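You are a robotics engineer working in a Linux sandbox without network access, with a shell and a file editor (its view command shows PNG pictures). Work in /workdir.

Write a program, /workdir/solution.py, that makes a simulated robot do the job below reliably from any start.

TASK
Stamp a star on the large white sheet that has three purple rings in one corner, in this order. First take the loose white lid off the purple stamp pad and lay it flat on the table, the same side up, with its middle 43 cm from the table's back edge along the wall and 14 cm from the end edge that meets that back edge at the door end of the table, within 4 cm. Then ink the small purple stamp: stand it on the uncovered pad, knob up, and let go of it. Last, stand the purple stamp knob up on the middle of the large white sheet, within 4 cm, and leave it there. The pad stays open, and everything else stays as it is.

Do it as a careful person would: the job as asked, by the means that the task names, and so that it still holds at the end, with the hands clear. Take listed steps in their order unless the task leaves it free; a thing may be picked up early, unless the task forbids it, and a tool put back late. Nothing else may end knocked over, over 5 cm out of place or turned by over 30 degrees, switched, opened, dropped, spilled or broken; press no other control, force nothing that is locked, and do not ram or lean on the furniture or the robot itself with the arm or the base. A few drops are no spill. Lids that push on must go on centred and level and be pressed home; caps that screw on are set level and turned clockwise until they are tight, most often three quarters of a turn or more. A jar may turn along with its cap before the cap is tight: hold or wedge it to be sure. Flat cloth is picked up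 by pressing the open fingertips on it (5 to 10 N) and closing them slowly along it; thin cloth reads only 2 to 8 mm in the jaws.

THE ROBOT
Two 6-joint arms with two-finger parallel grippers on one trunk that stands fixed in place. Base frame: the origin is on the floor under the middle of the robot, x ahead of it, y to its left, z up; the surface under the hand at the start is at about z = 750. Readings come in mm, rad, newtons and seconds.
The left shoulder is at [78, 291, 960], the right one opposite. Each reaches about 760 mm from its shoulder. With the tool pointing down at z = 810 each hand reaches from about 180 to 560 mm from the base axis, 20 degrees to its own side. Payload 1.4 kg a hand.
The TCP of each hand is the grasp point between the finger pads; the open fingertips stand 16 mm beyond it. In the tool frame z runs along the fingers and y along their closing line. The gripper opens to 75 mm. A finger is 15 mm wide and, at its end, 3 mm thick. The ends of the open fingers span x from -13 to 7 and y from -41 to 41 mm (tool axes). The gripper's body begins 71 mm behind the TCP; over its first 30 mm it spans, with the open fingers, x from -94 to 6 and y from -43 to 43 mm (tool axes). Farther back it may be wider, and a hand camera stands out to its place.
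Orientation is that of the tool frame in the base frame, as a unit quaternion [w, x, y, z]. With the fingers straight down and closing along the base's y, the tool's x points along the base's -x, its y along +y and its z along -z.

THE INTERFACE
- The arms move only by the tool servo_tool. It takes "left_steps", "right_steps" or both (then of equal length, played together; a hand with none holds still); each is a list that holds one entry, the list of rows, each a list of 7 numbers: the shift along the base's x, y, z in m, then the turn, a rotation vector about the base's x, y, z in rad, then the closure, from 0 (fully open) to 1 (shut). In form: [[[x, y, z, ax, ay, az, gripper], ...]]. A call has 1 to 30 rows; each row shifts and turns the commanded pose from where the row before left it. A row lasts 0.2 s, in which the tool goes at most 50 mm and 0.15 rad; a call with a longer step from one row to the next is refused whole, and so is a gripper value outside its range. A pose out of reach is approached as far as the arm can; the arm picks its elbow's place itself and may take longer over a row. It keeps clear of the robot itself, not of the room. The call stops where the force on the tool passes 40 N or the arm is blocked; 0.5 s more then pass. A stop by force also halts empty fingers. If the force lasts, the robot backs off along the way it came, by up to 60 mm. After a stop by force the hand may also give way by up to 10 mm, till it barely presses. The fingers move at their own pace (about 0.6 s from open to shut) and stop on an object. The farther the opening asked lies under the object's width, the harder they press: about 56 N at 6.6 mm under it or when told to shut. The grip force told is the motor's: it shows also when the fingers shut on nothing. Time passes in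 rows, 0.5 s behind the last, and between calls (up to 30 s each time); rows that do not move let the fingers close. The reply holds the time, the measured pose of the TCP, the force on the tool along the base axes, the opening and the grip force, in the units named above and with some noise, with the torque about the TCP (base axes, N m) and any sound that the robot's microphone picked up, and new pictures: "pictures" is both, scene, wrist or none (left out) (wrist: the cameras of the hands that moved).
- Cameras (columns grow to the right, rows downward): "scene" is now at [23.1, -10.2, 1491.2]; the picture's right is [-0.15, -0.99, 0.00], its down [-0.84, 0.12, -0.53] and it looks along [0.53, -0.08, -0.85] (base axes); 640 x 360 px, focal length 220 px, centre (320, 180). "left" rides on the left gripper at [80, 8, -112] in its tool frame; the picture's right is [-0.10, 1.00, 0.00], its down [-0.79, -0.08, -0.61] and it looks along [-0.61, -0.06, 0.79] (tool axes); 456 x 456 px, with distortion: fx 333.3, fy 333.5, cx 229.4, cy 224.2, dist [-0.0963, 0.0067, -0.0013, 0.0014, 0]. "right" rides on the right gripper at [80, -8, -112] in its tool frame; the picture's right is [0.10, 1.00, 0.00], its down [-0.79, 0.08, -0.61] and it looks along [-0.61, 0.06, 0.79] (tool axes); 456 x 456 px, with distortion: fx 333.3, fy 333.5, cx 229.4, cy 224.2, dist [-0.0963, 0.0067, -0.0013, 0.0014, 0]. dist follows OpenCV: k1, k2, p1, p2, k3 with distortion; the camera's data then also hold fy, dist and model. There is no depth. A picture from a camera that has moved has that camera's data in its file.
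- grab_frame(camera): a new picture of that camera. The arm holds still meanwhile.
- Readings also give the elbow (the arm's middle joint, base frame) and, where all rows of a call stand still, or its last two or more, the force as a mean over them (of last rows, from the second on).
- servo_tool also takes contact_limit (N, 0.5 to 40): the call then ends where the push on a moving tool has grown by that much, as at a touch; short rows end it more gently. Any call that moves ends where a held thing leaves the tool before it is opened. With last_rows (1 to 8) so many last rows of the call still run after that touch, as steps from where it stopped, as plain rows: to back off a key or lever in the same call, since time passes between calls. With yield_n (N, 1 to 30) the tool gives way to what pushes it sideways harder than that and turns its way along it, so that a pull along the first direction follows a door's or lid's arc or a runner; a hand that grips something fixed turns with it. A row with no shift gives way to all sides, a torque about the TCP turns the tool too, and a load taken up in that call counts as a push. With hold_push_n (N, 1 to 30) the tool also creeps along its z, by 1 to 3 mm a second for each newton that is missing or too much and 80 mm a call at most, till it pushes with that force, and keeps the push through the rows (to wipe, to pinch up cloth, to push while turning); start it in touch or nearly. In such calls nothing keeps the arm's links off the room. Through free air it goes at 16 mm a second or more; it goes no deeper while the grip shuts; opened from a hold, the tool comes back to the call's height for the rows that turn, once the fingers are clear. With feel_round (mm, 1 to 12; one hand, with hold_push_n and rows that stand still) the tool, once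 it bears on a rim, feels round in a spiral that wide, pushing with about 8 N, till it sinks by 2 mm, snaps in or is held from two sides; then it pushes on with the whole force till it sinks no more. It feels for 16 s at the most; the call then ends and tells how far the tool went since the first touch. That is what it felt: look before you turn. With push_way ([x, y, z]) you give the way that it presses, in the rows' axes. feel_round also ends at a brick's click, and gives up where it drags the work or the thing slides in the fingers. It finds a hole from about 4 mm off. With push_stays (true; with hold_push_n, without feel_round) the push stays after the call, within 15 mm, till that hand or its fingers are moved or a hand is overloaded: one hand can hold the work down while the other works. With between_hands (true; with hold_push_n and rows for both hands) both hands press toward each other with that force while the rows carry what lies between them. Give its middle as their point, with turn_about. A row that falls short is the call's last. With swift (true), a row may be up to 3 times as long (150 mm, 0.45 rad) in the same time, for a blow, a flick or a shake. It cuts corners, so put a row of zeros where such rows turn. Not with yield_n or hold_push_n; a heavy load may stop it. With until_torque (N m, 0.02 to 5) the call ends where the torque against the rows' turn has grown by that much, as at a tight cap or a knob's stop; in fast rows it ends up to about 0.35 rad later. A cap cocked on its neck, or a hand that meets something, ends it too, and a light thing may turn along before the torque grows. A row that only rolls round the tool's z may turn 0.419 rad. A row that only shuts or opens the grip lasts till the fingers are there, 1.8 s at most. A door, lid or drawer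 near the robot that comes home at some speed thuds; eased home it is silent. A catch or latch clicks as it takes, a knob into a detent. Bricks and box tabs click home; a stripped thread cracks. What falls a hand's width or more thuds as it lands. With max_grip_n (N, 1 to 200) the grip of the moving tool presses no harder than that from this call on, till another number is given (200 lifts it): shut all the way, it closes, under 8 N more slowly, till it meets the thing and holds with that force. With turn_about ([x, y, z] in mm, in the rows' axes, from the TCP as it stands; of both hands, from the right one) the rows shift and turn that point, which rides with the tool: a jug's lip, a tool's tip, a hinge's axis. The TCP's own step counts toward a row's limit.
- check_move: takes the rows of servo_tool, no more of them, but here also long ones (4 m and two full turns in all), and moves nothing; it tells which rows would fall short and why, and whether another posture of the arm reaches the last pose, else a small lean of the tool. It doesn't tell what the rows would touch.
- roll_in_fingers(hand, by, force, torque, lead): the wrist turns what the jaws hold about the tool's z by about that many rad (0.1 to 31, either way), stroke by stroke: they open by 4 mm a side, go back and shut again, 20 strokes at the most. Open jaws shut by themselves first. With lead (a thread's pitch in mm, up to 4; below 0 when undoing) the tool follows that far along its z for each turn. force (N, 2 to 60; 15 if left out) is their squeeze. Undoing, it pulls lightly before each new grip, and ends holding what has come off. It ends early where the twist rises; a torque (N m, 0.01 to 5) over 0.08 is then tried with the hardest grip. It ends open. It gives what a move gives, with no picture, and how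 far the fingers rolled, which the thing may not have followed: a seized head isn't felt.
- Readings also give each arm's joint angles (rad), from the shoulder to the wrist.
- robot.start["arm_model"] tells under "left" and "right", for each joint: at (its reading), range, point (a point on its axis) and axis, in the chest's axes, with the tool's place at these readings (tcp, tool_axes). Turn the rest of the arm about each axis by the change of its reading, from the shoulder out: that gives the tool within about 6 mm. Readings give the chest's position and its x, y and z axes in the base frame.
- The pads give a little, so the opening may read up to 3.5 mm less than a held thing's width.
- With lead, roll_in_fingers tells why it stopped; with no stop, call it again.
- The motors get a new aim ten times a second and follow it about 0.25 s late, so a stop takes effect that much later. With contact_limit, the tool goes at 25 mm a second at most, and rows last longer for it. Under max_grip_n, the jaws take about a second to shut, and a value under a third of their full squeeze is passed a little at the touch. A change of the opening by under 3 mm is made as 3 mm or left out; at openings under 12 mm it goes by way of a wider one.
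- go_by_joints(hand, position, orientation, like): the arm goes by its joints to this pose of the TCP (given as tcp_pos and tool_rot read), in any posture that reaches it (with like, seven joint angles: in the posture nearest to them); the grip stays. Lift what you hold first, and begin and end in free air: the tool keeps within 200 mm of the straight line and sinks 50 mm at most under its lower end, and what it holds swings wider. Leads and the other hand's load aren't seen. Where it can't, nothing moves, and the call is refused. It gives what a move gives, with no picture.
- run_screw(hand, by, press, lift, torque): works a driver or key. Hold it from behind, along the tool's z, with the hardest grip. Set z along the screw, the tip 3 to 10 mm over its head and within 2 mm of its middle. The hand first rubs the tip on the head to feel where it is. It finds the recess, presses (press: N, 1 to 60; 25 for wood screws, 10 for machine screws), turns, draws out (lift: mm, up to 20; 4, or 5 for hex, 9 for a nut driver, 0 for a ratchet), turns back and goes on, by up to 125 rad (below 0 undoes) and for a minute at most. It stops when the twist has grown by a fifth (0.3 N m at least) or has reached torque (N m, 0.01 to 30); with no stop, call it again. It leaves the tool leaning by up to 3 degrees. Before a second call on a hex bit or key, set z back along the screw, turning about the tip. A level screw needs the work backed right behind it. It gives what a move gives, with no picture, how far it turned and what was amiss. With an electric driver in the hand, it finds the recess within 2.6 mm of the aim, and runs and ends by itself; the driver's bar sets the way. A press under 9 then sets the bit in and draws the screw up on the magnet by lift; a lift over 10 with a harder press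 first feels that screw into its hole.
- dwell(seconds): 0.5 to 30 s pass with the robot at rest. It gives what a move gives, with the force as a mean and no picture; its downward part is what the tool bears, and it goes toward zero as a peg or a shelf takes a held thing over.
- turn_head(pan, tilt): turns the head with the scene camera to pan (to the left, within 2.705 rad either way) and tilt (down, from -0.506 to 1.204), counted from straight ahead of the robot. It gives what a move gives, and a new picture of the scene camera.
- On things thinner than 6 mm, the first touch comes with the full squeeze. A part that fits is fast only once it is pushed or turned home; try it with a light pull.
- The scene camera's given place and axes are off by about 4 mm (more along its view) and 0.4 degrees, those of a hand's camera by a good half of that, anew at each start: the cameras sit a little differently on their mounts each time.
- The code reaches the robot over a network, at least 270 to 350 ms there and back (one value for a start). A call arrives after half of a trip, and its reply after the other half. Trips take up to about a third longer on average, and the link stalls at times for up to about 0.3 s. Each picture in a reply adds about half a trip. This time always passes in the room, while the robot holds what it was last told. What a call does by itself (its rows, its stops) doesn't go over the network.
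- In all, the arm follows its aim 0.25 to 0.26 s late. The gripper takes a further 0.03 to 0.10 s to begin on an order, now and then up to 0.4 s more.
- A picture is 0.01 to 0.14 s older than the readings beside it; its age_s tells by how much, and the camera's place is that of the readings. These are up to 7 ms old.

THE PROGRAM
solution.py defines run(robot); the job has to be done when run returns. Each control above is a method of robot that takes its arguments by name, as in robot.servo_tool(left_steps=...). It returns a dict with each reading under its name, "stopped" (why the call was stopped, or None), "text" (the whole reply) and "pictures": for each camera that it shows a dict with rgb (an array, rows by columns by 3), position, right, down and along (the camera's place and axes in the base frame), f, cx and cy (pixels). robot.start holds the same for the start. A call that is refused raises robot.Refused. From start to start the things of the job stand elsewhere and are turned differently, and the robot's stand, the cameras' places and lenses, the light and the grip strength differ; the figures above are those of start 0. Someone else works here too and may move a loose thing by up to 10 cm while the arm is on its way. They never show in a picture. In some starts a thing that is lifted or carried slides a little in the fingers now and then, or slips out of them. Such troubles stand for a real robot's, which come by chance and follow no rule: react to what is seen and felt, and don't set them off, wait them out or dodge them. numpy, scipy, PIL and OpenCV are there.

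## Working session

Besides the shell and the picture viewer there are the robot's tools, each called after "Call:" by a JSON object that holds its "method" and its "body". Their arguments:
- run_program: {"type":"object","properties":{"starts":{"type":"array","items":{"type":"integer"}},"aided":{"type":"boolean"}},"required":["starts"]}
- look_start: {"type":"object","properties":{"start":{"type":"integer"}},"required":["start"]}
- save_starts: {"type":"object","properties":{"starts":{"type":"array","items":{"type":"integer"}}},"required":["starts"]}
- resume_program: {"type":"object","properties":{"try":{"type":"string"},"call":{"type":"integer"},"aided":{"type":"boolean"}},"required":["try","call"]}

Start 0 reads:
t: 0.0
left_tcp_pos: [292.5, 161.0, 1016.7]
left_tool_rot: [0.001, -0.001, 1.0, -0.005]
left_contact_force: [0.2, -0.4, 0.8]
left_ft_torque: [-0.02, 0.0, 0.0]
left_gripper_width: 74.9
left_grasp_force: 0.1
left_joint angles: [0.463, 0.145, 0.0, 1.524, 1.468, 1.564, 0.464]
left_elbow: [111.9, 274.0, 1221.0]
right_tcp_pos: [314.2, -109.1, 954.8]
right_tool_rot: [-0.001, -0.002, 1.0, 0.003]
right_contact_force: [0.2, 0.5, 0.3]
right_ft_torque: [0.02, 0.01, 0.02]
right_gripper_width: 74.9
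right_grasp_force: 0.0
right_joint angles: [0.567, 0.314, 0.0, 1.56, 1.264, 1.564, 0.562]
right_elbow: [145.8, -245.0, 1210.9]
chest position: [-0.0, 0.2, 959.9]
chest axes: [[1.0, 0.0, 0.0], [0.0, 1.0, 0.0], [0.0, 0.0, 1.0]]
head pan, tilt: [-0.147, 1.007]
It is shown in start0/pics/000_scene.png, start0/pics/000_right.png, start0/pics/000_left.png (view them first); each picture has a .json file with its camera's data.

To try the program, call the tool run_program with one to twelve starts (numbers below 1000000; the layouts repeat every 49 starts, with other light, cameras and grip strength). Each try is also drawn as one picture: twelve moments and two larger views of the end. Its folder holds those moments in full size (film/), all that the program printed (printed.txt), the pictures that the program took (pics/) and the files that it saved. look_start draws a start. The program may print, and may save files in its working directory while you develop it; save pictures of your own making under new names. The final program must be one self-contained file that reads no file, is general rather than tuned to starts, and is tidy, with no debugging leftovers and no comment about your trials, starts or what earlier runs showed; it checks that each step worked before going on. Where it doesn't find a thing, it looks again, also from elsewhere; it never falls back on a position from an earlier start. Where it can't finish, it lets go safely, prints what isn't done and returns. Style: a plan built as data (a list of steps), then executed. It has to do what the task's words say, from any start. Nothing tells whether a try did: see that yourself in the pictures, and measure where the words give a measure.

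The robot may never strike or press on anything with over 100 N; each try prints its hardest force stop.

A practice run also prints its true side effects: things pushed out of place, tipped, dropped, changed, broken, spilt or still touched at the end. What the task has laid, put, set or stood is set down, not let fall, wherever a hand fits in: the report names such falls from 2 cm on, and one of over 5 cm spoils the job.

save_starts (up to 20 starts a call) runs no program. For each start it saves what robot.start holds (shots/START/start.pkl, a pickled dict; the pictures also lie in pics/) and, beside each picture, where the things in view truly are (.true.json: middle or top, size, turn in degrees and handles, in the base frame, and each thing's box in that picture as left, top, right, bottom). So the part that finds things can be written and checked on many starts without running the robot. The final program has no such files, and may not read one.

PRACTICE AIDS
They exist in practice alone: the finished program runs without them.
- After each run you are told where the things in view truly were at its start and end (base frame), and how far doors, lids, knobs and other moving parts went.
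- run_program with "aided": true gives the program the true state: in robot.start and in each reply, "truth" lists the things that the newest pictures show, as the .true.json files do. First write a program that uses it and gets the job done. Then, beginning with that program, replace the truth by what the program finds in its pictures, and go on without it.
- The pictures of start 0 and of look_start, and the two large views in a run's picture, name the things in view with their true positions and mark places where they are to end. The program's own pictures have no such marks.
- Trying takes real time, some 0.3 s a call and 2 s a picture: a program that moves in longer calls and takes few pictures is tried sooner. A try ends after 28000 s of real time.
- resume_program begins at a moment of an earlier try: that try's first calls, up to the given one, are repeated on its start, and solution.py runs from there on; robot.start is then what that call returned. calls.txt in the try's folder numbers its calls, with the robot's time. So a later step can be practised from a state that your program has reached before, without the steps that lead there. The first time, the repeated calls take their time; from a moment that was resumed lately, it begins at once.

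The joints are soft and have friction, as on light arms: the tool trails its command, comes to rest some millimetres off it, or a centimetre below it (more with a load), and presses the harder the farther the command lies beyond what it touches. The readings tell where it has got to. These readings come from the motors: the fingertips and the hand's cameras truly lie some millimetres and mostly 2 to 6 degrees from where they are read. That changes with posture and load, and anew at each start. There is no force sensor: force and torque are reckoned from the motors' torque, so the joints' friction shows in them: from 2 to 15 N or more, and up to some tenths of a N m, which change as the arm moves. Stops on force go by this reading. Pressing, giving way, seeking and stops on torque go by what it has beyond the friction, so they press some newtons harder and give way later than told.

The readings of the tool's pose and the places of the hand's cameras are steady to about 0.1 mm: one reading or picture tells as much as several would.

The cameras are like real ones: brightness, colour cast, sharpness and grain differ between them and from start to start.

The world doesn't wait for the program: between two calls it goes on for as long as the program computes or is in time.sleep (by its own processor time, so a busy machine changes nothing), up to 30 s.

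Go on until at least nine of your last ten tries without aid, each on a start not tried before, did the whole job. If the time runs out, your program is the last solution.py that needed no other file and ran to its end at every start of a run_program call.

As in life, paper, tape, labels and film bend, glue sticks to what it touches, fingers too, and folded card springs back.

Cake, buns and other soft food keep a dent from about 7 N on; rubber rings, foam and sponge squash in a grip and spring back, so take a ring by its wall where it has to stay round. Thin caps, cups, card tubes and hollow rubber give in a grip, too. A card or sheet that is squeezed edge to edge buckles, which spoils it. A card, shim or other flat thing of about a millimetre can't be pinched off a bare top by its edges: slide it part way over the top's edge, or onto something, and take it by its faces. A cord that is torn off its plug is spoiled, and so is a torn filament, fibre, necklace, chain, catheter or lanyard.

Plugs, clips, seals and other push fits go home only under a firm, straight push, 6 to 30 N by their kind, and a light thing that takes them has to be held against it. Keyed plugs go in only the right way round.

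```bash
cd /workdir; ls -laR . | head -50; cat start0/pics/*.json; nproc; python3 -c "import numpy, scipy, cv2, PIL; print(numpy.__version__, scipy.__version__, cv2.__version__, PIL.__version__)"; python3 --version
```

```text
.:
total 16
drwxr-xr-x  4 agent agent 4096 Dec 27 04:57 .
drwxr-xr-x 22 root  root  4096 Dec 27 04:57 ..
drwxr-xr-x  2 agent agent 4096 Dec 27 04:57 pics
drwxr-xr-x  3 agent agent 4096 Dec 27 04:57 start0

./pics:
total 8
drwxr-xr-x 2 agent agent 4096 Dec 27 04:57 .
drwxr-xr-x 4 agent agent 4096 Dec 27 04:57 ..

./start0:
total 12
drwxr-xr-x 3 agent agent 4096 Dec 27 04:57 .
drwxr-xr-x 4 agent agent 4096 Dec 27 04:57 ..
drwxr-xr-x 2 agent agent 4096 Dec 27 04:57 pics

./start0/pics:
total 868
drwxr-xr-x 2 agent agent   4096 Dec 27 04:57 .
drwxr-xr-x 3 agent agent   4096 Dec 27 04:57 ..
-rw-r--r-- 1 agent agent    275 Jan  1  1970 000_left.json
-rw-r--r-- 1 agent agent 222162 Jan  1  1970 000_left.png
-rw-r--r-- 1 agent agent    276 Jan  1  1970 000_right.json
-rw-r--r-- 1 agent agent 291729 Jan  1  1970 000_right.png
-rw-r--r-- 1 agent agent    196 Jan  1  1970 000_scene.json
-rw-r--r-- 1 agent agent 346548 Jan  1  1970 000_scene.png
{"position": [211.9, 169.6, 1128.8], "right": [0.0965, 0.9953, -0.0097], "down": [0.785, -0.0702, 0.6154], "along": [0.6119, -0.067, -0.7881], "f": 333.3, "cx": 229.4, "cy": 224.2, "fy": 333.5, "dist": [-0.0963, 0.0067, -0.0013, 0.0014, 0], "model": "radial", "age_s": 0.041}{"position": [235.5, -118.6, 1067.0], "right": [-0.1015, 0.9948, 0.0072], "down": [0.7867, 0.0759, 0.6127], "along": [0.6089, 0.0678, -0.7903], "f": 333.3, "cx": 229.4, "cy": 224.2, "fy": 333.5, "dist": [-0.0963, 0.0067, -0.0013, 0.0014, 0], "model": "radial", "age_s": 0.052}{"position": [23.1, -10.2, 1491.2], "right": [-0.1462, -0.9893, 0.0], "down":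 [-0.8365, 0.1236, -0.5339], "along": [0.5282, -0.0781, -0.8456], "f": 220.3, "cx": 320.0, "cy": 180.0, "age_s": 0.028}2
2.3.5 1.16.1 4.12.0 12.3.0
Python 3.13.15
```

View /workdir/start0/pics/000_scene.png

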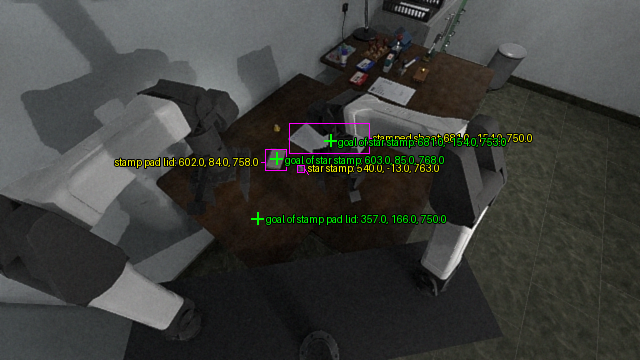

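View /workdir/start0/pics/000_right.png

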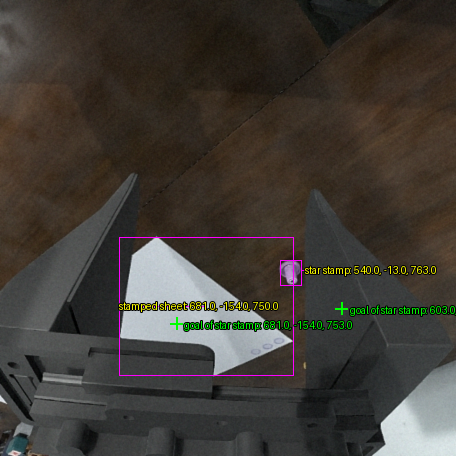

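View /workdir/start0/pics/000_left.png

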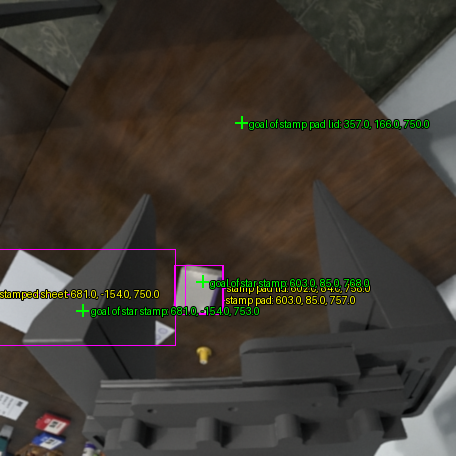

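Call:
{"method": "save_starts", "body": {"starts": [0,1,2,3,4,5,6,7,8,9,10,11,12,13,14,15,16,17,18,19]}}

```text
shots/0: start.pkl, pics/000_scene.true.json, pics/000_right.true.json, pics/000_left.true.json
shots/1: start.pkl, pics/000_scene.true.json, pics/000_right.true.json, pics/000_left.true.json
shots/2: start.pkl, pics/000_scene.true.json, pics/000_right.true.json, pics/000_left.true.json
shots/3: start.pkl, pics/000_scene.true.json, pics/000_right.true.json, pics/000_left.true.json
shots/4: start.pkl, pics/000_scene.true.json, pics/000_right.true.json, pics/000_left.true.json
shots/5: start.pkl, pics/000_scene.true.json, pics/000_right.true.json, pics/000_left.true.json
shots/6: start.pkl, pics/000_scene.true.json, pics/000_right.true.json, pics/000_left.true.json
shots/7: start.pkl, pics/000_scene.true.json, pics/000_right.true.json, pics/000_left.true.json
shots/8: start.pkl, pics/000_scene.true.json, pics/000_right.true.json, pics/000_left.true.json
shots/9: start.pkl, pics/000_scene.true.json, pics/000_right.true.json, pics/000_left.true.json
shots/10: start.pkl, pics/000_scene.true.json, pics/000_right.true.json, pics/000_left.true.json
shots/11: start.pkl, pics/000_scene.true.json, pics/000_right.true.json, pics/000_left.true.json
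shots/12: start.pkl, pics/000_scene.true.json, pics/000_right.true.json, pics/000_left.true.json
shots/13: start.pkl, pics/000_scene.true.json, pics/000_right.true.json, pics/000_left.true.json
shots/14: start.pkl, pics/000_scene.true.json, pics/000_right.true.json, pics/000_left.true.json
shots/15: start.pkl, pics/000_scene.true.json, pics/000_right.true.json, pics/000_left.true.json
shots/16: start.pkl, pics/000_scene.true.json, pics/000_right.true.json, pics/000_left.true.json
shots/17: start.pkl, pics/000_scene.true.json, pics/000_right.true.json, pics/000_left.true.json
shots/18: start.pkl, pics/000_scene.true.json, pics/000_right.true.json, pics/000_left.true.json
shots/19: start.pkl, pics/000_scene.true.json, pics/000_right.true.json, pics/000_left.true.json
```

Call:
{"method": "look_start", "body": {"start": 1}}

```text
t: 0.0
left_tcp_pos: [335.7, 207.5, 958.3]
left_tool_rot: [0.001, -0.001, 1.0, -0.002]
left_contact_force: [-0.6, 0.3, -0.5]
left_ft_torque: [0.0, 0.0, 0.02]
left_gripper_width: 75.0
left_grasp_force: 0.2
left_joint angles: [0.279, 0.23, 0.0, 1.653, 1.255, 1.566, 0.281]
left_elbow: [137.0, 278.1, 1217.0]
right_tcp_pos: [260.6, -82.0, 1003.8]
right_tool_rot: [0.002, -0.003, 1.0, -0.001]
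right_contact_force: [-0.1, 0.9, -0.5]
right_ft_torque: [-0.02, -0.02, 0.0]
right_gripper_width: 75.0
right_grasp_force: 0.1
right_joint angles: [0.73, 0.216, 0.0, 1.489, 1.436, 1.574, 0.724]
right_elbow: [116.9, -249.1, 1217.9]
chest position: [-0.0, 0.2, 960.1]
chest axes: [[1.0, 0.0, 0.0], [0.0, 1.0, 0.0], [0.0, 0.0, 1.0]]
head pan, tilt: [-0.202, 0.991]
pictures: runs/002_start1/pics/000_scene.png, runs/002_start1/pics/000_right.png, runs/002_start1/pics/000_left.png
```

```bash
cd /workdir; ls shots/0 shots/0/pics; cat shots/0/pics/000_scene.true.json; echo; python3 -c "
import pickle
d=pickle.load(open('shots/0/start.pkl','rb'))
for k,v in d.items():
    if k=='pictures':
        for c,p in v.items():
            print(c,{a:(b if a!='rgb' else b.shape) for a,b in p.items()})
    else: print(k,repr(v))
"
```

```text
shots/0:
pics
start.pkl

shots/0/pics:
000_left.json
000_left.png
000_left.true.json
000_right.json
000_right.png
000_right.true.json
000_scene.json
000_scene.png
000_scene.true.json
{"time_s": 0.0, "things": [{"name": "stamp pad lid", "centre": [602.0, 84.0, 758.0], "size": [92.0, 63.0, 13.0], "yaw": -19.0, "tilt": 0, "foot_top_z": [752.0, 765.0], "box": [265, 149, 286, 170]}, {"name": "door end table area", "top": [357.0, 166.0, 750.0], "size": [230.0, 320.0], "yaw": -45.0}, {"name": "star stamp", "centre": [540.0, -13.0, 763.0], "size": [27.0, 27.0, 27.0], "yaw": 171.0, "tilt": 0, "foot_top_z": [750.0, 777.0], "box": [297, 165, 304, 172]}, {"name": "stamp pad", "centre": [603.0, 85.0, 757.0], "size": [86.0, 60.0, 14.0], "yaw": -19.0, "tilt": 0, "foot_top_z": [750.0, 764.0]}, {"name": "stamped sheet", "centre": [681.0, -154.0, 750.0], "corners": [[860.0, -124.0, 750.0], [712.0, 25.0, 750.0], [501.0, -184.0, 750.0], [649.0, -333.0, 750.0]], "top_z": 750.0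, "own_corners": [[501.0, -184.0, 750.0], [649.0, -333.0, 750.0], [860.0, -124.0, 750.0], [712.0, 25.0, 750.0]], "lies_open": 1.0, "box": [289, 123, 369, 153]}]}
stopped None
text 't: 0.0\nleft_tcp_pos: [292.5, 161.0, 1016.7]\nleft_tool_rot: [0.001, -0.001, 1.0, -0.005]\nleft_contact_force: [0.2, -0.4, 0.8]\nleft_ft_torque: [-0.02, 0.0, 0.0]\nleft_gripper_width: 74.9\nleft_grasp_force: 0.1\nleft_joint angles: [0.463, 0.145, 0.0, 1.524, 1.468, 1.564, 0.464]\nleft_elbow: [111.9, 274.0, 1221.0]\nright_tcp_pos: [314.2, -109.1, 954.8]\nright_tool_rot: [-0.001, -0.002, 1.0, 0.003]\nright_contact_force: [0.2, 0.5, 0.3]\nright_ft_torque: [0.02, 0.01, 0.02]\nright_gripper_width: 74.9\nright_grasp_force: 0.0\nright_joint angles: [0.567, 0.314, 0.0, 1.56, 1.264, 1.564, 0.562]\nright_elbow: [145.8, -245.0, 1210.9]\nchest position: [-0.0, 0.2, 959.9]\nchest axes: [[1.0, 0.0, 0.0], [0.0, 1.0, 0.0], [0.0, 0.0, 1.0]]\nhead pan, tilt: [-0.147, 1.007]'
t 0.0
left_tcp_pos [292.5, 161.0, 1016.7]
left_tool_rot [0.001, -0.001, 1.0, -0.005]
left_contact_force [0.2, -0.4, 0.8]
left_ft_torque [-0.02, 0.0, 0.0]
left_gripper_width 74.9
left_grasp_force 0.1
left_joint angles [0.463, 0.145, 0.0, 1.524, 1.468, 1.564, 0.464]
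left_elbow [111.9, 274.0, 1221.0]
right_tcp_pos [314.2, -109.1, 954.8]
right_tool_rot [-0.001, -0.002, 1.0, 0.003]
right_contact_force [0.2, 0.5, 0.3]
right_ft_torque [0.02, 0.01, 0.02]
right_gripper_width 74.9
right_grasp_force 0.0
right_joint angles [0.567, 0.314, 0.0, 1.56, 1.264, 1.564, 0.562]
right_elbow [145.8, -245.0, 1210.9]
chest position [-0.0, 0.2, 959.9]
chest axes [[1.0, 0.0, 0.0], [0.0, 1.0, 0.0], [0.0, 0.0, 1.0]]
head pan, tilt [-0.147, 1.007]
scene {'position': array([  23.1,  -10.2, 1491.2]), 'right': array([-0.1462, -0.9893,  0.    ]), 'down': array([-0.8365,  0.1236, -0.5339]), 'along': array([ 0.5282, -0.0781, -0.8456]), 'f': 220.3, 'cx': 320.0, 'cy': 180.0, 'age_s': 0.028, 'rgb': (360, 640, 3)}
right {'position': array([ 235.5, -118.6, 1067. ]), 'right': array([-0.1015,  0.9948,  0.0072]), 'down': array([0.7867, 0.0759, 0.6127]), 'along': array([ 0.6089,  0.0678, -0.7903]), 'f': 333.3, 'cx': 229.4, 'cy': 224.2, 'fy': 333.5, 'dist': array([-0.0963,  0.0067, -0.0013,  0.0014,  0.    ]), 'model': 'radial', 'age_s': 0.052, 'rgb': (456, 456, 3)}
left {'position': array([ 211.9,  169.6, 1128.8]), 'right': array([ 0.0965,  0.9953, -0.0097]), 'down': array([ 0.785 , -0.0702,  0.6154]), 'along': array([ 0.6119, -0.067 , -0.7881]), 'f': 333.3, 'cx': 229.4, 'cy': 224.2, 'fy': 333.5, 'dist': array([-0.0963,  0.0067, -0.0013,  0.0014,  0.    ]), 'model': 'radial', 'age_s': 0.041, 'rgb': (456, 456, 3)}
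arm_model {'left': {'at': [0.46251, 0.14521, 0.0, 1.52332, 1.46695, 1.56312, 0.46356], 'range': [[-2.58309, 3.01942], [-1.53589, 2.05949], [0.0, 0.0], [0.03491, 3.05433], [-1.53589, 1.53589], [0.03491, 3.10669], [-2.05949, 2.05949]], 'point': [[60.0, 300.0, -40.9], [77.9, 291.1, 0.0], [77.9, 291.1, 0.0], [112.1, 274.0, 261.2], [335.5, 162.6, 297.0], [371.3, 144.8, 223.3], [336.0, 162.1, 187.7]], 'axis': [[0.0, 0.0, -1.0], [0.4462, 0.8949, 0.0], [0.0, 0.0, 0.0], [0.4462, 0.8949, 0.0], [0.4462, 0.8949, 0.0], [0.8949, -0.4462, 0.0062], [-0.0021, 0.0096, 1.0]], 'slides': [False, False, False, False, False, False, False], 'tcp': [292.3, 160.8, 56.7], 'tool_axes': [[-1.0, -0.001, -0.0021], [-0.001, 1.0, -0.0096], [0.0021, -0.0096, -1.0]]}, 'right': {'at': [0.56653, 0.31468, 0.0, 1.5598, 1.26397, 1.56364, 0.56252], 'range': [[-2.58309, 3.01942], [-1.53589, 2.05949], [0.0, 0.0], [0.03491, 3.05433], [-1.53589, 1.53589], [0.03491, 3.10669], [-2.05949, 2.05949]], 'point': [[60.0, -300.0, -40.9], [76.9, -289.2, 0.0], [76.9, -289.2, 0.0], [145.8, -245.4, 251.0], [358.2, -110.3, 235.0], [391.7, -89.0, 161.1], [358.4, -109.9, 125.7]], 'axis': [[0.0, 0.0, 1.0], [-0.5367, 0.8438, 0.0], [0.0, 0.0, 0.0], [-0.5367, 0.8438, 0.0], [-0.5367, 0.8438, 0.0], [-0.8438, -0.5367, -0.003], [-0.0013, 0.0077, -1.0]], 'slides': [False, False, False, False, False, False, False], 'tcp': [314.2, -109.1, -5.2], 'tool_axes': [[-1.0, -0.0039, 0.0013], [-0.0039, 1.0, 0.0077], [-0.0013, 0.0077, -1.0]]}}
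```

Call:
{"method": "save_starts", "body": {"starts": [20,21,22,23,24,25,26,27,28,29,30,31,32,33,34,35,36,37,38,39]}}

```text
shots/20: start.pkl, pics/000_scene.true.json, pics/000_right.true.json, pics/000_left.true.json
shots/21: start.pkl, pics/000_scene.true.json, pics/000_right.true.json, pics/000_left.true.json
shots/22: start.pkl, pics/000_scene.true.json, pics/000_right.true.json, pics/000_left.true.json
shots/23: start.pkl, pics/000_scene.true.json, pics/000_right.true.json, pics/000_left.true.json
shots/24: start.pkl, pics/000_scene.true.json, pics/000_right.true.json, pics/000_left.true.json
shots/25: start.pkl, pics/000_scene.true.json, pics/000_right.true.json, pics/000_left.true.json
shots/26: start.pkl, pics/000_scene.true.json, pics/000_right.true.json, pics/000_left.true.json
shots/27: start.pkl, pics/000_scene.true.json, pics/000_right.true.json, pics/000_left.true.json
shots/28: start.pkl, pics/000_scene.true.json, pics/000_right.true.json, pics/000_left.true.json
shots/29: start.pkl, pics/000_scene.true.json, pics/000_right.true.json, pics/000_left.true.json
shots/30: start.pkl, pics/000_scene.true.json, pics/000_right.true.json, pics/000_left.true.json
shots/31: start.pkl, pics/000_scene.true.json, pics/000_right.true.json, pics/000_left.true.json
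shots/32: start.pkl, pics/000_scene.true.json, pics/000_right.true.json, pics/000_left.true.json
shots/33: start.pkl, pics/000_scene.true.json, pics/000_right.true.json, pics/000_left.true.json
shots/34: start.pkl, pics/000_scene.true.json, pics/000_right.true.json, pics/000_left.true.json
shots/35: start.pkl, pics/000_scene.true.json, pics/000_right.true.json, pics/000_left.true.json
shots/36: start.pkl, pics/000_scene.true.json, pics/000_right.true.json, pics/000_left.true.json
shots/37: start.pkl, pics/000_scene.true.json, pics/000_right.true.json, pics/000_left.true.json
shots/38: start.pkl, pics/000_scene.true.json, pics/000_right.true.json, pics/000_left.true.json
shots/39: start.pkl, pics/000_scene.true.json, pics/000_right.true.json, pics/000_left.true.json
```

```bash
cd /workdir; cat > summ.py <<'E'
import json,pickle,sys,numpy as np
for s in range(40):
    th={}
    for c in ['scene','left','right']:
        for t in json.load(open(f'shots/{s}/pics/000_{c}.true.json'))['things']:
            th.setdefault(t['name'],t)
    d=pickle.load(open(f'shots/{s}/start.pkl','rb'))
    def f(n):
        t=th.get(n)
        if not t: return None
        return (t.get('centre') or t.get('top'),t.get('size'),t.get('yaw'))
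    print(s,'lid',f('stamp pad lid'),'area',f('door end table area'),'st',f('star stamp'),'sheet',f('stamped sheet')[0], [k for k in th if k not in ('stamp pad lid','door end table area','star stamp','stamp pad','stamped sheet')], d['head pan, tilt'])
E
python3 summ.py
python3 -c "
from PIL import Image
for g in range(0,40,8):
    im=Image.new('RGB',(1280,1440))
    for i in range(8):
        im.paste(Image.open(f'shots/{g+i}/pics/000_scene.png'),((i%2)*640,(i//2)*360))
    im.save(f'/tmp/m{g}.png')
"
```

```text
0 lid ([602.0, 84.0, 758.0], [92.0, 63.0, 13.0], -19.0) area ([357.0, 166.0, 750.0], [230.0, 320.0], -45.0) st ([540.0, -13.0, 763.0], [27.0, 27.0, 27.0], 171.0) sheet [681.0, -154.0, 750.0] [] [-0.147, 1.007]
1 lid ([638.0, 119.0, 758.0], [92.0, 63.0, 13.0], -19.0) area ([392.0, 202.0, 750.0], [230.0, 320.0], -45.0) st ([602.0, 35.0, 763.0], [27.0, 27.0, 27.0], 164.0) sheet [716.0, -119.0, 750.0] [] [-0.202, 0.991]
2 lid ([602.0, 84.0, 758.0], [92.0, 63.0, 13.0], -19.0) area ([357.0, 166.0, 750.0], [230.0, 320.0], -45.0) st ([614.0, -33.0, 763.0], [27.0, 27.0, 27.0], 29.0) sheet [681.0, -154.0, 750.0] [] [0.463, 1.201]
3 lid ([602.0, 84.0, 758.0], [92.0, 63.0, 13.0], -19.0) area ([357.0, 166.0, 750.0], [230.0, 320.0], -45.0) st ([549.0, -51.0, 763.0], [27.0, 27.0, 27.0], 161.0) sheet [681.0, -154.0, 750.0] [] [-0.03, 1.127]
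4 lid ([602.0, 84.0, 758.0], [92.0, 63.0, 13.0], -19.0) area ([357.0, 166.0, 750.0], [230.0, 320.0], -45.0) st ([562.0, -63.0, 763.0], [27.0, 27.0, 27.0], 154.0) sheet [681.0, -154.0, 750.0] [] [0.428, 1.103]
5 lid ([602.0, 84.0, 758.0], [92.0, 63.0, 13.0], -19.0) area ([357.0, 166.0, 750.0], [230.0, 320.0], -45.0) st ([576.0, -47.0, 763.0], [27.0, 27.0, 27.0], 17.0) sheet [681.0, -154.0, 750.0] [] [0.091, 0.986]
6 lid ([638.0, 49.0, 758.0], [92.0, 63.0, 13.0], -19.0) area ([392.0, 131.0, 750.0], [230.0, 320.0], -45.0) st ([697.0, -34.0, 763.0], [27.0, 27.0, 27.0], 152.0) sheet [716.0, -189.0, 750.0] [] [-0.005, 1.122]
7 lid ([602.0, 84.0, 758.0], [92.0, 63.0, 13.0], -19.0) area ([357.0, 166.0, 750.0], [230.0, 320.0], -45.0) st ([545.0, -84.0, 763.0], [27.0, 27.0, 27.0], 169.0) sheet [681.0, -154.0, 750.0] [] [0.478, 1.002]
8 lid ([602.0, 84.0, 758.0], [92.0, 63.0, 13.0], -19.0) area ([357.0, 166.0, 750.0], [230.0, 320.0], -45.0) st ([570.0, -28.0, 763.0], [27.0, 27.0, 27.0], -170.0) sheet [681.0, -154.0, 750.0] [] [0.435, 1.133]
9 lid ([602.0, 84.0, 758.0], [92.0, 63.0, 13.0], -19.0) area ([357.0, 166.0, 750.0], [230.0, 320.0], -45.0) st ([571.0, -13.0, 763.0], [27.0, 27.0, 27.0], -104.0) sheet [681.0, -154.0, 750.0] [] [0.499, 1.127]
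10 lid ([602.0, 84.0, 758.0], [92.0, 63.0, 13.0], -19.0) area ([357.0, 166.0, 750.0], [230.0, 320.0], -45.0) st ([578.0, -20.0, 763.0], [27.0, 27.0, 27.0], -125.0) sheet [681.0, -154.0, 750.0] [] [0.222, 0.986]
11 lid ([638.0, 119.0, 758.0], [92.0, 63.0, 13.0], -19.0) area ([392.0, 202.0, 750.0], [230.0, 320.0], -45.0) st ([593.0, -70.0, 763.0], [27.0, 27.0, 27.0], 138.0) sheet [716.0, -119.0, 750.0] [] [0.155, 1.178]
12 lid ([638.0, 119.0, 758.0], [92.0, 63.0, 13.0], -19.0) area ([392.0, 202.0, 750.0], [230.0, 320.0], -45.0) st ([587.0, 6.0, 763.0], [27.0, 27.0, 27.0], 7.0) sheet [716.0, -119.0, 750.0] [] [-0.08, 0.96]
13 lid ([602.0, 84.0, 758.0], [92.0, 63.0, 13.0], -19.0) area ([357.0, 166.0, 750.0], [230.0, 320.0], -45.0) st ([558.0, -70.0, 763.0], [27.0, 27.0, 27.0], -179.0) sheet [681.0, -154.0, 750.0] [] [-0.108, 1.134]
14 lid ([638.0, 119.0, 758.0], [92.0, 63.0, 13.0], -19.0) area ([392.0, 202.0, 750.0], [230.0, 320.0], -45.0) st ([608.0, 4.0, 763.0], [27.0, 27.0, 27.0], 142.0) sheet [716.0, -119.0, 750.0] [] [-0.079, 1.152]
15 lid ([638.0, 49.0, 758.0], [92.0, 63.0, 13.0], -19.0) area ([392.0, 131.0, 750.0], [230.0, 320.0], -45.0) st ([568.0, -60.0, 763.0], [27.0, 27.0, 27.0], -126.0) sheet [716.0, -189.0, 750.0] [] [0.408, 1.18]
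16 lid ([638.0, 119.0, 758.0], [92.0, 63.0, 13.0], -19.0) area ([392.0, 202.0, 750.0], [230.0, 320.0], -45.0) st ([614.0, -28.0, 763.0], [27.0, 27.0, 27.0], -29.0) sheet [716.0, -119.0, 750.0] [] [0.234, 1.129]
17 lid ([602.0, 84.0, 758.0], [92.0, 63.0, 13.0], -19.0) area ([357.0, 166.0, 750.0], [230.0, 320.0], -45.0) st ([572.0, -86.0, 763.0], [27.0, 27.0, 27.0], 56.0) sheet [681.0, -154.0, 750.0] [] [-0.019, 1.011]
18 lid ([638.0, 119.0, 758.0], [92.0, 63.0, 13.0], -19.0) area ([392.0, 202.0, 750.0], [230.0, 320.0], -45.0) st ([587.0, -52.0, 763.0], [27.0, 27.0, 27.0], -170.0) sheet [716.0, -119.0, 750.0] [] [0.424, 1.012]
19 lid ([602.0, 84.0, 758.0], [92.0, 63.0, 13.0], -19.0) area ([357.0, 166.0, 750.0], [230.0, 320.0], -45.0) st ([602.0, -28.0, 763.0], [27.0, 27.0, 27.0], 57.0) sheet [681.0, -154.0, 750.0] [] [0.206, 1.033]
20 lid ([638.0, 48.0, 758.0], [92.0, 63.0, 13.0], -19.0) area ([392.0, 131.0, 750.0], [230.0, 320.0], -45.0) st ([598.0, -25.0, 763.0], [27.0, 27.0, 27.0], 54.0) sheet [716.0, -190.0, 750.0] [] [-0.127, 0.96]
21 lid ([602.0, 84.0, 758.0], [92.0, 63.0, 13.0], -19.0) area ([357.0, 166.0, 750.0], [230.0, 320.0], -45.0) st ([590.0, -44.0, 763.0], [27.0, 27.0, 27.0], -18.0) sheet [681.0, -154.0, 750.0] [] [0.014, 1.058]
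22 lid ([602.0, 84.0, 758.0], [92.0, 63.0, 13.0], -19.0) area ([357.0, 166.0, 750.0], [230.0, 320.0], -45.0) st ([618.0, -42.0, 763.0], [27.0, 27.0, 27.0], 149.0) sheet [681.0, -154.0, 750.0] [] [0.084, 1.059]
23 lid ([638.0, 48.0, 758.0], [92.0, 63.0, 13.0], -19.0) area ([392.0, 131.0, 750.0], [230.0, 320.0], -45.0) st ([586.0, -91.0, 763.0], [27.0, 27.0, 27.0], -160.0) sheet [716.0, -190.0, 750.0] [] [0.084, 0.969]
24 lid ([638.0, 119.0, 758.0], [92.0, 63.0, 13.0], -19.0) area ([392.0, 202.0, 750.0], [230.0, 320.0], -45.0) st ([577.0, 0.0, 763.0], [27.0, 27.0, 27.0], 29.0) sheet [716.0, -119.0, 750.0] [] [0.33, 1.045]
25 lid ([602.0, 84.0, 758.0], [92.0, 63.0, 13.0], -19.0) area ([357.0, 166.0, 750.0], [230.0, 320.0], -45.0) st ([574.0, -62.0, 763.0], [27.0, 27.0, 27.0], -111.0) sheet [681.0, -154.0, 750.0] [] [0.117, 1.082]
26 lid ([602.0, 84.0, 758.0], [92.0, 63.0, 13.0], -19.0) area ([357.0, 166.0, 750.0], [230.0, 320.0], -45.0) st ([517.0, -37.0, 763.0], [27.0, 27.0, 27.0], -17.0) sheet [681.0, -154.0, 750.0] [] [0.101, 1.201]
27 lid ([638.0, 48.0, 758.0], [92.0, 63.0, 13.0], -19.0) area ([392.0, 131.0, 750.0], [230.0, 320.0], -45.0) st ([581.0, -78.0, 763.0], [27.0, 27.0, 27.0], 163.0) sheet [716.0, -190.0, 750.0] [] [-0.115, 1.068]
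28 lid ([602.0, 84.0, 758.0], [92.0, 63.0, 13.0], -19.0) area ([357.0, 166.0, 750.0], [230.0, 320.0], -45.0) st ([535.0, -20.0, 763.0], [27.0, 27.0, 27.0], -172.0) sheet [681.0, -154.0, 750.0] [] [0.297, 0.948]
29 lid ([602.0, 84.0, 758.0], [92.0, 63.0, 13.0], -19.0) area ([357.0, 166.0, 750.0], [230.0, 320.0], -45.0) st ([547.0, -66.0, 763.0], [27.0, 27.0, 27.0], 118.0) sheet [681.0, -154.0, 750.0] [] [-0.152, 0.988]
30 lid ([602.0, 84.0, 758.0], [92.0, 63.0, 13.0], -19.0) area ([357.0, 166.0, 750.0], [230.0, 320.0], -45.0) st ([545.0, -30.0, 763.0], [27.0, 27.0, 27.0], -136.0) sheet [681.0, -154.0, 750.0] [] [0.304, 1.201]
31 lid ([602.0, 84.0, 758.0], [92.0, 63.0, 13.0], -19.0) area ([357.0, 166.0, 750.0], [230.0, 320.0], -45.0) st ([559.0, -16.0, 763.0], [27.0, 27.0, 27.0], 100.0) sheet [681.0, -154.0, 750.0] [] [-0.157, 1.026]
32 lid ([602.0, 84.0, 758.0], [92.0, 63.0, 13.0], -19.0) area ([357.0, 166.0, 750.0], [230.0, 320.0], -45.0) st ([541.0, -4.0, 763.0], [27.0, 27.0, 27.0], -85.0) sheet [681.0, -154.0, 750.0] [] [0.033, 1.047]
33 lid ([602.0, 84.0, 758.0], [92.0, 63.0, 13.0], -19.0) area ([357.0, 166.0, 750.0], [230.0, 320.0], -45.0) st ([594.0, -61.0, 763.0], [27.0, 27.0, 27.0], 135.0) sheet [681.0, -154.0, 750.0] [] [0.429, 1.103]
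34 lid ([638.0, 119.0, 758.0], [92.0, 63.0, 13.0], -19.0) area ([392.0, 202.0, 750.0], [230.0, 320.0], -45.0) st ([655.0, 3.0, 763.0], [27.0, 27.0, 27.0], 114.0) sheet [716.0, -119.0, 750.0] [] [-0.175, 1.03]
35 lid ([602.0, 84.0, 758.0], [92.0, 63.0, 13.0], -19.0) area ([357.0, 166.0, 750.0], [230.0, 320.0], -45.0) st ([635.0, -18.0, 763.0], [27.0, 27.0, 27.0], 129.0) sheet [681.0, -154.0, 750.0] [] [0.274, 1.031]
36 lid ([602.0, 84.0, 758.0], [92.0, 63.0, 13.0], -19.0) area ([357.0, 166.0, 750.0], [230.0, 320.0], -45.0) st ([582.0, -62.0, 763.0], [27.0, 27.0, 27.0], -104.0) sheet [681.0, -154.0, 750.0] [] [0.522, 1.059]
37 lid ([602.0, 84.0, 758.0], [92.0, 63.0, 13.0], -19.0) area ([357.0, 166.0, 750.0], [230.0, 320.0], -45.0) st ([568.0, -5.0, 763.0], [27.0, 27.0, 27.0], -118.0) sheet [681.0, -154.0, 750.0] [] [0.119, 1.126]
38 lid ([602.0, 84.0, 758.0], [92.0, 63.0, 13.0], -19.0) area ([357.0, 166.0, 750.0], [230.0, 320.0], -45.0) st ([567.0, -85.0, 763.0], [27.0, 27.0, 27.0], 131.0) sheet [681.0, -154.0, 750.0] [] [0.325, 1.201]
39 lid ([602.0, 84.0, 758.0], [92.0, 63.0, 13.0], -19.0) area ([357.0, 166.0, 750.0], [230.0, 320.0], -45.0) st ([589.0, -16.0, 763.0], [27.0, 27.0, 27.0], -144.0) sheet [681.0, -154.0, 750.0] [] [-0.019, 1.014]
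```

View /tmp/m0.png

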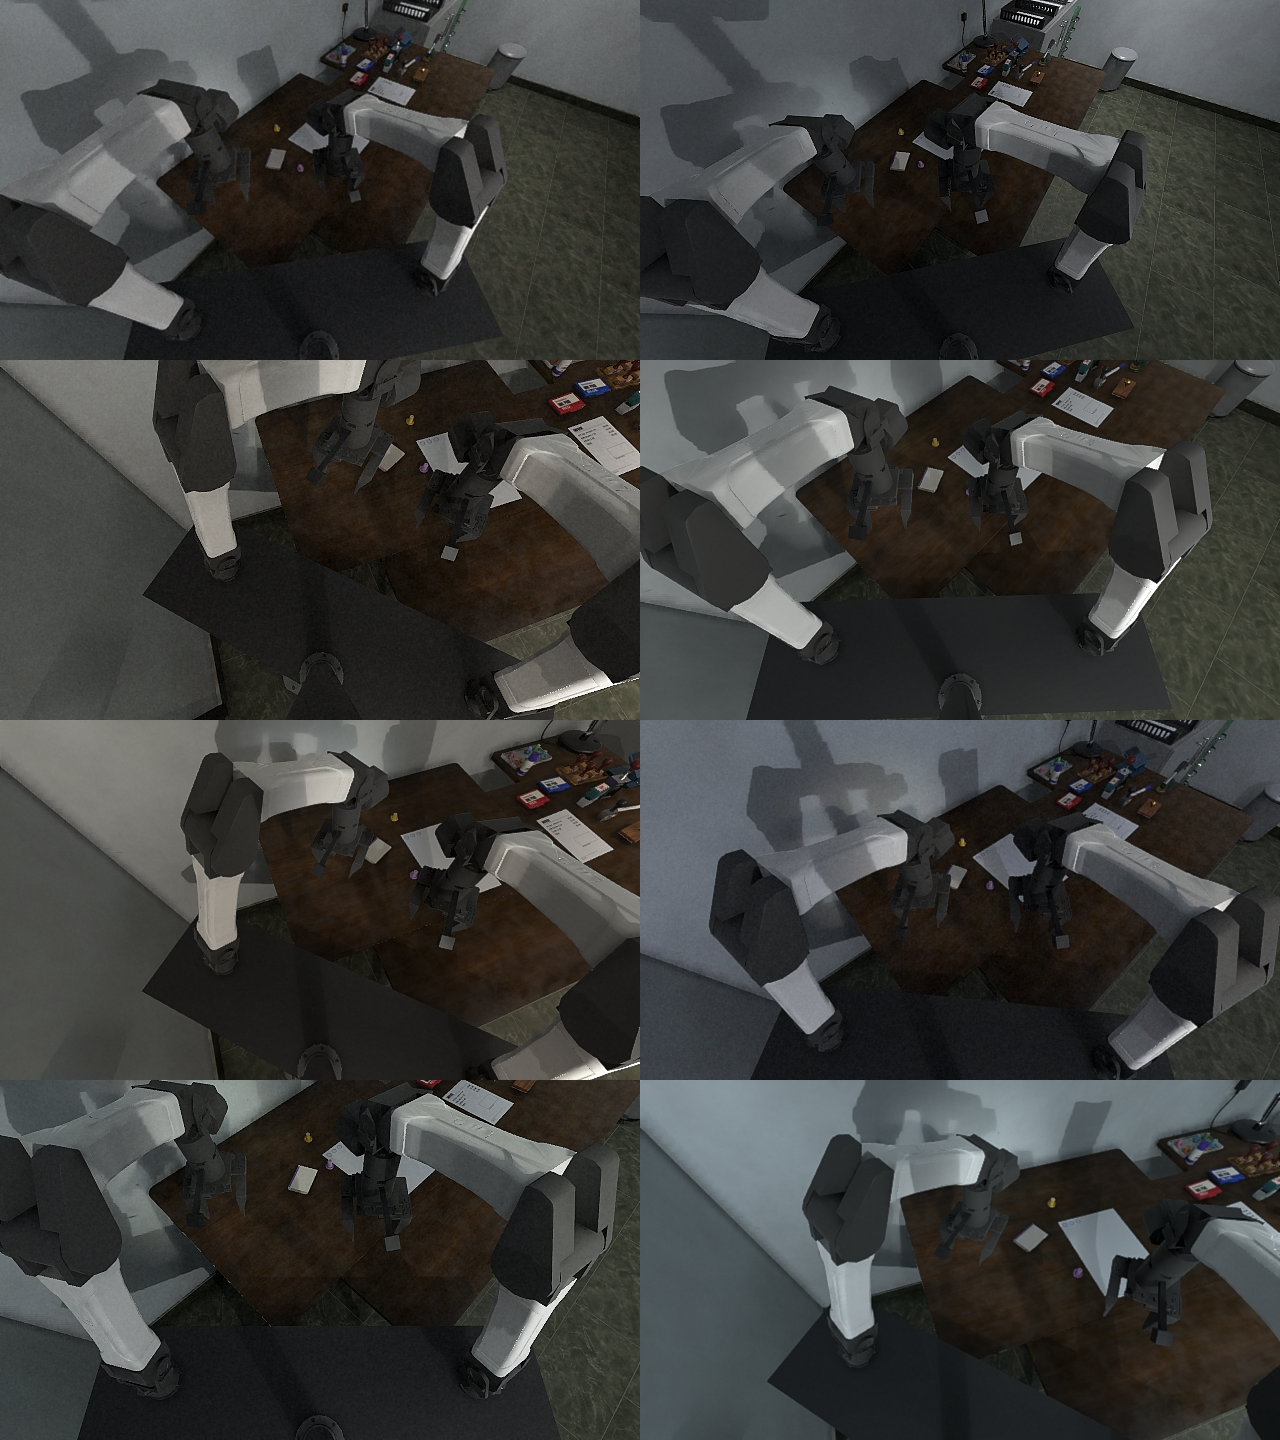

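```bash
cd /workdir; mkdir -p dev; cat > dev/kin.py <<'E'
import numpy as np, pickle
from scipy.spatial.transform import Rotation as Rot
class Arm:
    def __init__(s,start,hand):
        m=start['arm_model'][hand]
        s.idx=[0,1,3,4,5,6]
        C=np.array(start['chest axes']).T; c=np.array(start['chest position'])
        s.at=np.array(m['at'])[s.idx]; s.rng=np.array(m['range'])[s.idx]
        s.pt=np.array(m['point'])[s.idx]@C.T+c
        s.ax=np.array(m['axis'])[s.idx]@C.T; s.ax/=np.linalg.norm(s.ax,axis=1)[:,None]
        s.p0=C@np.array(m['tcp'])+c; s.R0=Rot.from_matrix(C@np.array(m['tool_axes']).T).as_matrix()
    def fk(s,q,full=False):
        R=np.eye(3); t=np.zeros(3); P=[];A=[]
        for i in range(6):
            P.append(R@s.pt[i]+t); A.append(R@s.ax[i])
            Ri=Rot.from_rotvec(s.ax[i]*(q[i]-s.at[i])).as_matrix()
            t=t+R@(s.pt[i]-Ri@s.pt[i]); R=R@Ri
        if full: return R@s.p0+t,R@s.R0,np.array(P),np.array(A)
        return R@s.p0+t,R@s.R0
    def ik(s,p,R,q=None,it=80):
        q=(s.at if q is None else q).copy()
        for _ in range(it):
            pp,RR,P,A=s.fk(q,True)
            e=np.r_[p-pp,200*Rot.from_matrix(R@RR.T).as_rotvec()]
            if np.linalg.norm(e)<0.05: break
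            J=np.vstack([np.cross(A,pp-P).T,200*A.T])
            dq=np.linalg.solve(J.T@J+25*np.eye(6),J.T@e)
            dq*=min(1,0.3/np.abs(dq).max())
            q=np.clip(q+dq,s.rng[:,0],s.rng[:,1])
        return q,np.linalg.norm(e)
def tool(az,tilt,roll=0):
    R0=np.diag([-1.,1,-1])
    return Rot.from_euler('z',az,degrees=True).as_matrix()@Rot.from_euler('y',-tilt,degrees=True).as_matrix()@R0@Rot.from_euler('z',roll,degrees=True).as_matrix()
if __name__=='__main__':
    st=pickle.load(open('/workdir/shots/0/start.pkl','rb'))
    np.set_printoptions(precision=2,suppress=True)
    for h in ['left','right']:
        a=Arm(st,h)
        p,R,P,A=a.fk(np.array([0,np.pi/2,0,0,np.pi/2,0]),True); print(h,p,'\n',R,'\n',P,'\n',A)
    for h,pts in [('left',[(602,84,768),(638,119,768),(638,49,768),(357,166,768),(697,-34,770),(586,-91,770),(517,-37,770)]),('right',[(602,84,785),(638,119,785),(638,49,785),(681,-154,770),(716,-119,770),(716,-190,770),(697,-34,770),(655,3,770),(602,35,770),(545,-84,770)])]:
        a=Arm(st,h)
        for p in pts:
            p=np.array(p,float); az=np.degrees(np.arctan2(p[1]-a.pt[0][1],p[0]-a.pt[0][0]))
            out=[]
            for t in range(0,75,2):
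                q,e=a.ik(p,tool(az,t))
                if e<0.5: out.append((t,round(q[2],2),round(q[3],2)))
                if len(out)>4: break
            print(h,p,round(az),out)
E
python3 dev/kin.py
```

```text
left [829.14 300.21 975.88] 
 [[ 0. -0.  1.]
 [ 0.  1.  0.]
 [-1.  0.  0.]] 
 [[  60.    300.2   919.  ]
 [  79.99  300.22  959.9 ]
 [ 343.97  300.17  959.86]
 [ 588.92  300.16 1019.85]
 [ 662.87  300.2  1059.38]
 [ 698.23  300.2  1019.85]] 
 [[ 0.  0. -1.]
 [ 0.  1.  0.]
 [ 0.  1. -0.]
 [ 0.  1. -0.]
 [-0.  0.  1.]
 [-1. -0. -0.]]
right [ 829.25 -299.84  975.96] 
 [[-0. -0.  1.]
 [ 0.  1.  0.]
 [-1.  0. -0.]] 
 [[  60.   -299.8   919.  ]
 [  80.06 -299.76  959.9 ]
 [ 344.   -299.78  959.95]
 [ 588.99 -299.79 1019.96]
 [ 663.02 -299.8  1059.43]
 [ 698.29 -299.81 1020.  ]] 
 [[ 0.  0.  1.]
 [ 0.  1.  0.]
 [ 0.  1.  0.]
 [ 0.  1.  0.]
 [-0.  0. -1.]
 [ 1.  0. -0.]]
left [602.  84. 768.] -22 [(22, np.float64(0.24), np.float64(1.04)), (24, np.float64(0.6), np.float64(0.82)), (26, np.float64(0.75), np.float64(0.7)), (28, np.float64(0.86), np.float64(0.61)), (30, np.float64(0.96), np.float64(0.52))]
left [638. 119. 768.] -17 [(28, np.float64(0.45), np.float64(0.82)), (30, np.float64(0.65), np.float64(0.67)), (32, np.float64(0.79), np.float64(0.56)), (34, np.float64(0.89), np.float64(0.47)), (36, np.float64(0.98), np.float64(0.38))]
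left [638.  49. 768.] -23 [(34, np.float64(0.45), np.float64(0.69)), (36, np.float64(0.65), np.float64(0.55)), (38, np.float64(0.78), np.float64(0.44)), (40, np.float64(0.88), np.float64(0.35)), (42, np.float64(0.97), np.float64(0.26))]
left [357. 166. 768.] -24 [(0, np.float64(1.88), np.float64(0.63)), (2, np.float64(1.92), np.float64(0.58)), (4, np.float64(1.96), np.float64(0.53)), (6, np.float64(2.0), np.float64(0.47)), (8, np.float64(2.04), np.float64(0.42))]
left [697. -34. 770.] -28 [(60, np.float64(0.41), np.float64(0.13)), (62, np.float64(0.57), np.float64(0.01)), (64, np.float64(0.66), np.float64(-0.09)), (66, np.float64(0.74), np.float64(-0.18)), (68, np.float64(0.79), np.float64(-0.26))]
left [586. -91. 770.] -37 [(40, np.float64(0.36), np.float64(0.61)), (42, np.float64(0.6), np.float64(0.45)), (44, np.float64(0.73), np.float64(0.34)), (46, np.float64(0.84), np.float64(0.24)), (48, np.float64(0.92), np.float64(0.15))]
left [517. -37. 770.] -36 [(20, np.float64(0.56), np.float64(0.92)), (22, np.float64(0.72), np.float64(0.8)), (24, np.float64(0.85), np.float64(0.7)), (26, np.float64(0.95), np.float64(0.61)), (28, np.float64(1.04), np.float64(0.52))]
right [602.  84. 785.] 35 [(44, np.float64(0.56), np.float64(0.45)), (46, np.float64(0.7), np.float64(0.34)), (48, np.float64(0.81), np.float64(0.24)), (50, np.float64(0.9), np.float64(0.15)), (52, np.float64(0.97), np.float64(0.06))]
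right [638. 119. 785.] 36 [(58, np.float64(0.45), np.float64(0.19)), (60, np.float64(0.6), np.float64(0.07)), (62, np.float64(0.7), np.float64(-0.03)), (64, np.float64(0.77), np.float64(-0.12)), (66, np.float64(0.84), np.float64(-0.2))]
right [638.  49. 785.] 31 [(46, np.float64(0.45), np.float64(0.46)), (48, np.float64(0.63), np.float64(0.33)), (50, np.float64(0.75), np.float64(0.22)), (52, np.float64(0.84), np.float64(0.13)), (54, np.float64(0.92), np.float64(0.04))]
right [ 681. -154.  770.] 13 [(36, np.float64(0.46), np.float64(0.65)), (38, np.float64(0.65), np.float64(0.51)), (40, np.float64(0.78), np.float64(0.4)), (42, np.float64(0.88), np.float64(0.31)), (44, np.float64(0.96), np.float64(0.22))]
right [ 716. -119.  770.] 15 [(48, np.float64(0.52), np.float64(0.36)), (50, np.float64(0.66), np.float64(0.24)), (52, np.float64(0.77), np.float64(0.14)), (54, np.float64(0.85), np.float64(0.05)), (56, np.float64(0.93), np.float64(-0.04))]
right [ 716. -190.  770.] 10 [(44, np.float64(0.55), np.float64(0.43)), (46, np.float64(0.7), np.float64(0.31)), (48, np.float64(0.8), np.float64(0.21)), (50, np.float64(0.89), np.float64(0.12)), (52, np.float64(0.96), np.float64(0.04))]
right [697. -34. 770.] 23 [(50, np.float64(0.41), np.float64(0.37)), (52, np.float64(0.6), np.float64(0.23)), (54, np.float64(0.71), np.float64(0.12)), (56, np.float64(0.8), np.float64(0.03)), (58, np.float64(0.88), np.float64(-0.06))]
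right [655.   3. 770.] 27 [(44, np.float64(0.48), np.float64(0.47)), (46, np.float64(0.65), np.float64(0.33)), (48, np.float64(0.77), np.float64(0.23)), (50, np.float64(0.86), np.float64(0.14)), (52, np.float64(0.93), np.float64(0.05))]
right [602.  35. 770.] 32 [(36, np.float64(0.49), np.float64(0.64)), (38, np.float64(0.67), np.float64(0.5)), (40, np.float64(0.79), np.float64(0.4)), (42, np.float64(0.89), np.float64(0.3)), (44, np.float64(0.97), np.float64(0.22))]
right [545. -84. 770.] 24 [(10, np.float64(0.36), np.float64(1.2)), (12, np.float64(0.62), np.float64(1.03)), (14, np.float64(0.77), np.float64(0.92)), (16, np.float64(0.88), np.float64(0.83)), (18, np.float64(0.98), np.float64(0.75))]
```

```bash
cd /workdir; cat > dev/base.py <<'E'
import numpy as np, pickle, cv2
from scipy.spatial.transform import Rotation as Rot
np.set_printoptions(precision=2,suppress=True,linewidth=200)
def tool(az,tilt,roll=0):
    R0=np.diag([-1.,1,-1])
    return Rot.from_euler('z',az,degrees=True).as_matrix()@Rot.from_euler('y',-tilt,degrees=True).as_matrix()@R0@Rot.from_euler('z',roll,degrees=True).as_matrix()
def qR(q): return Rot.from_quat([q[1],q[2],q[3],q[0]]).as_matrix()
class B:
    def __init__(s,robot):
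        s.r=robot; s.last=robot.start; s.log=[]
        s.cmd={h:(np.array(robot.start[h+'_tcp_pos']),qR(robot.start[h+'_tool_rot'])) for h in('left','right')}
        s.g={'left':0.,'right':0.}
    def pose(s,h): return np.array(s.last[h+'_tcp_pos']),qR(s.last[h+'_tool_rot'])
    def rec(s,r,tag=''):
        s.last=r; s.log.append((tag,r)); return r
    def save(s): pickle.dump(s.log,open('log.pkl','wb'))
    def move(s,tg,step=40,tag='',hold=2,**kw):
        n=1
        for h,(p,R) in tg.items():
            p0,R0=s.cmd[h]
            n=max(n,int(np.ceil(max(np.linalg.norm(np.array(p)-p0)/step,np.linalg.norm(Rot.from_matrix(R@R0.T).as_rotvec())/0.12))))
        a={}
        for h,(p,R) in tg.items():
            p0,R0=s.cmd[h]
            row=list((np.array(p)-p0)/n/1000)+list(Rot.from_matrix(R@R0.T).as_rotvec()/n)+[s.g[h]]
            a[h+'_steps']=[[[float(v) for v in row]]*n+[[0.]*6+[s.g[h]]]*hold]
            s.cmd[h]=(np.array(p,float),R)
        r=s.rec(s.r.servo_tool(**a,**kw),tag)
        for h in tg:
            p,R=s.pose(h)
            print(tag,h,'t',r['t'],'cmd',s.cmd[h][0],'err',p-s.cmd[h][0],'rot',np.degrees(Rot.from_matrix(R@s.cmd[h][1].T).as_rotvec()),'F',r[h+'_contact_force'],'w',r[h+'_gripper_width'],r['stopped'])
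        return r
E
cat dev/base.py > solution.py; cat >> solution.py <<'E'
def run(robot):
    b=B(robot)
    print(robot.start.get('truth'))
    r=b.move({'left':((230,520,1000),tool(50,0)),'right':((230,-520,1000),tool(-50,0))},tag='park')
    print(r['text'])
    for pan,tilt in [(0.1,0.95),(0.6,0.95),(1.4,0.5),(2.4,0.4)]:
        r=b.rec(robot.turn_head(pan=pan,tilt=tilt),'head')
    print(r['text'])
    b.rec(robot.turn_head(pan=0.1,tilt=0.95),'head')
    b.move({'left':((470,140,900),tool(-20,10))},tag='L1',pictures='both')
    b.move({'left':((560,100,830),tool(-20,25))},tag='L2',pictures='both')
    b.move({'left':((380,150,950),tool(-20,0))},tag='L3',pictures='both')
    b.move({'right':((450,-90,880),tool(28,10))},tag='R1',pictures='both')
    b.move({'right':((510,-35,810),tool(28,25))},tag='R2',pictures='both')
    b.move({'right':((380,-200,950),tool(28,20))},tag='R3',pictures='both')
    b.move({'right':((330,-130,1020),tool(70,45)),'left':((420,80,950),tool(-20,20))},tag='R4',pictures='both')
    b.save()
E
```

```text
(no output)
```

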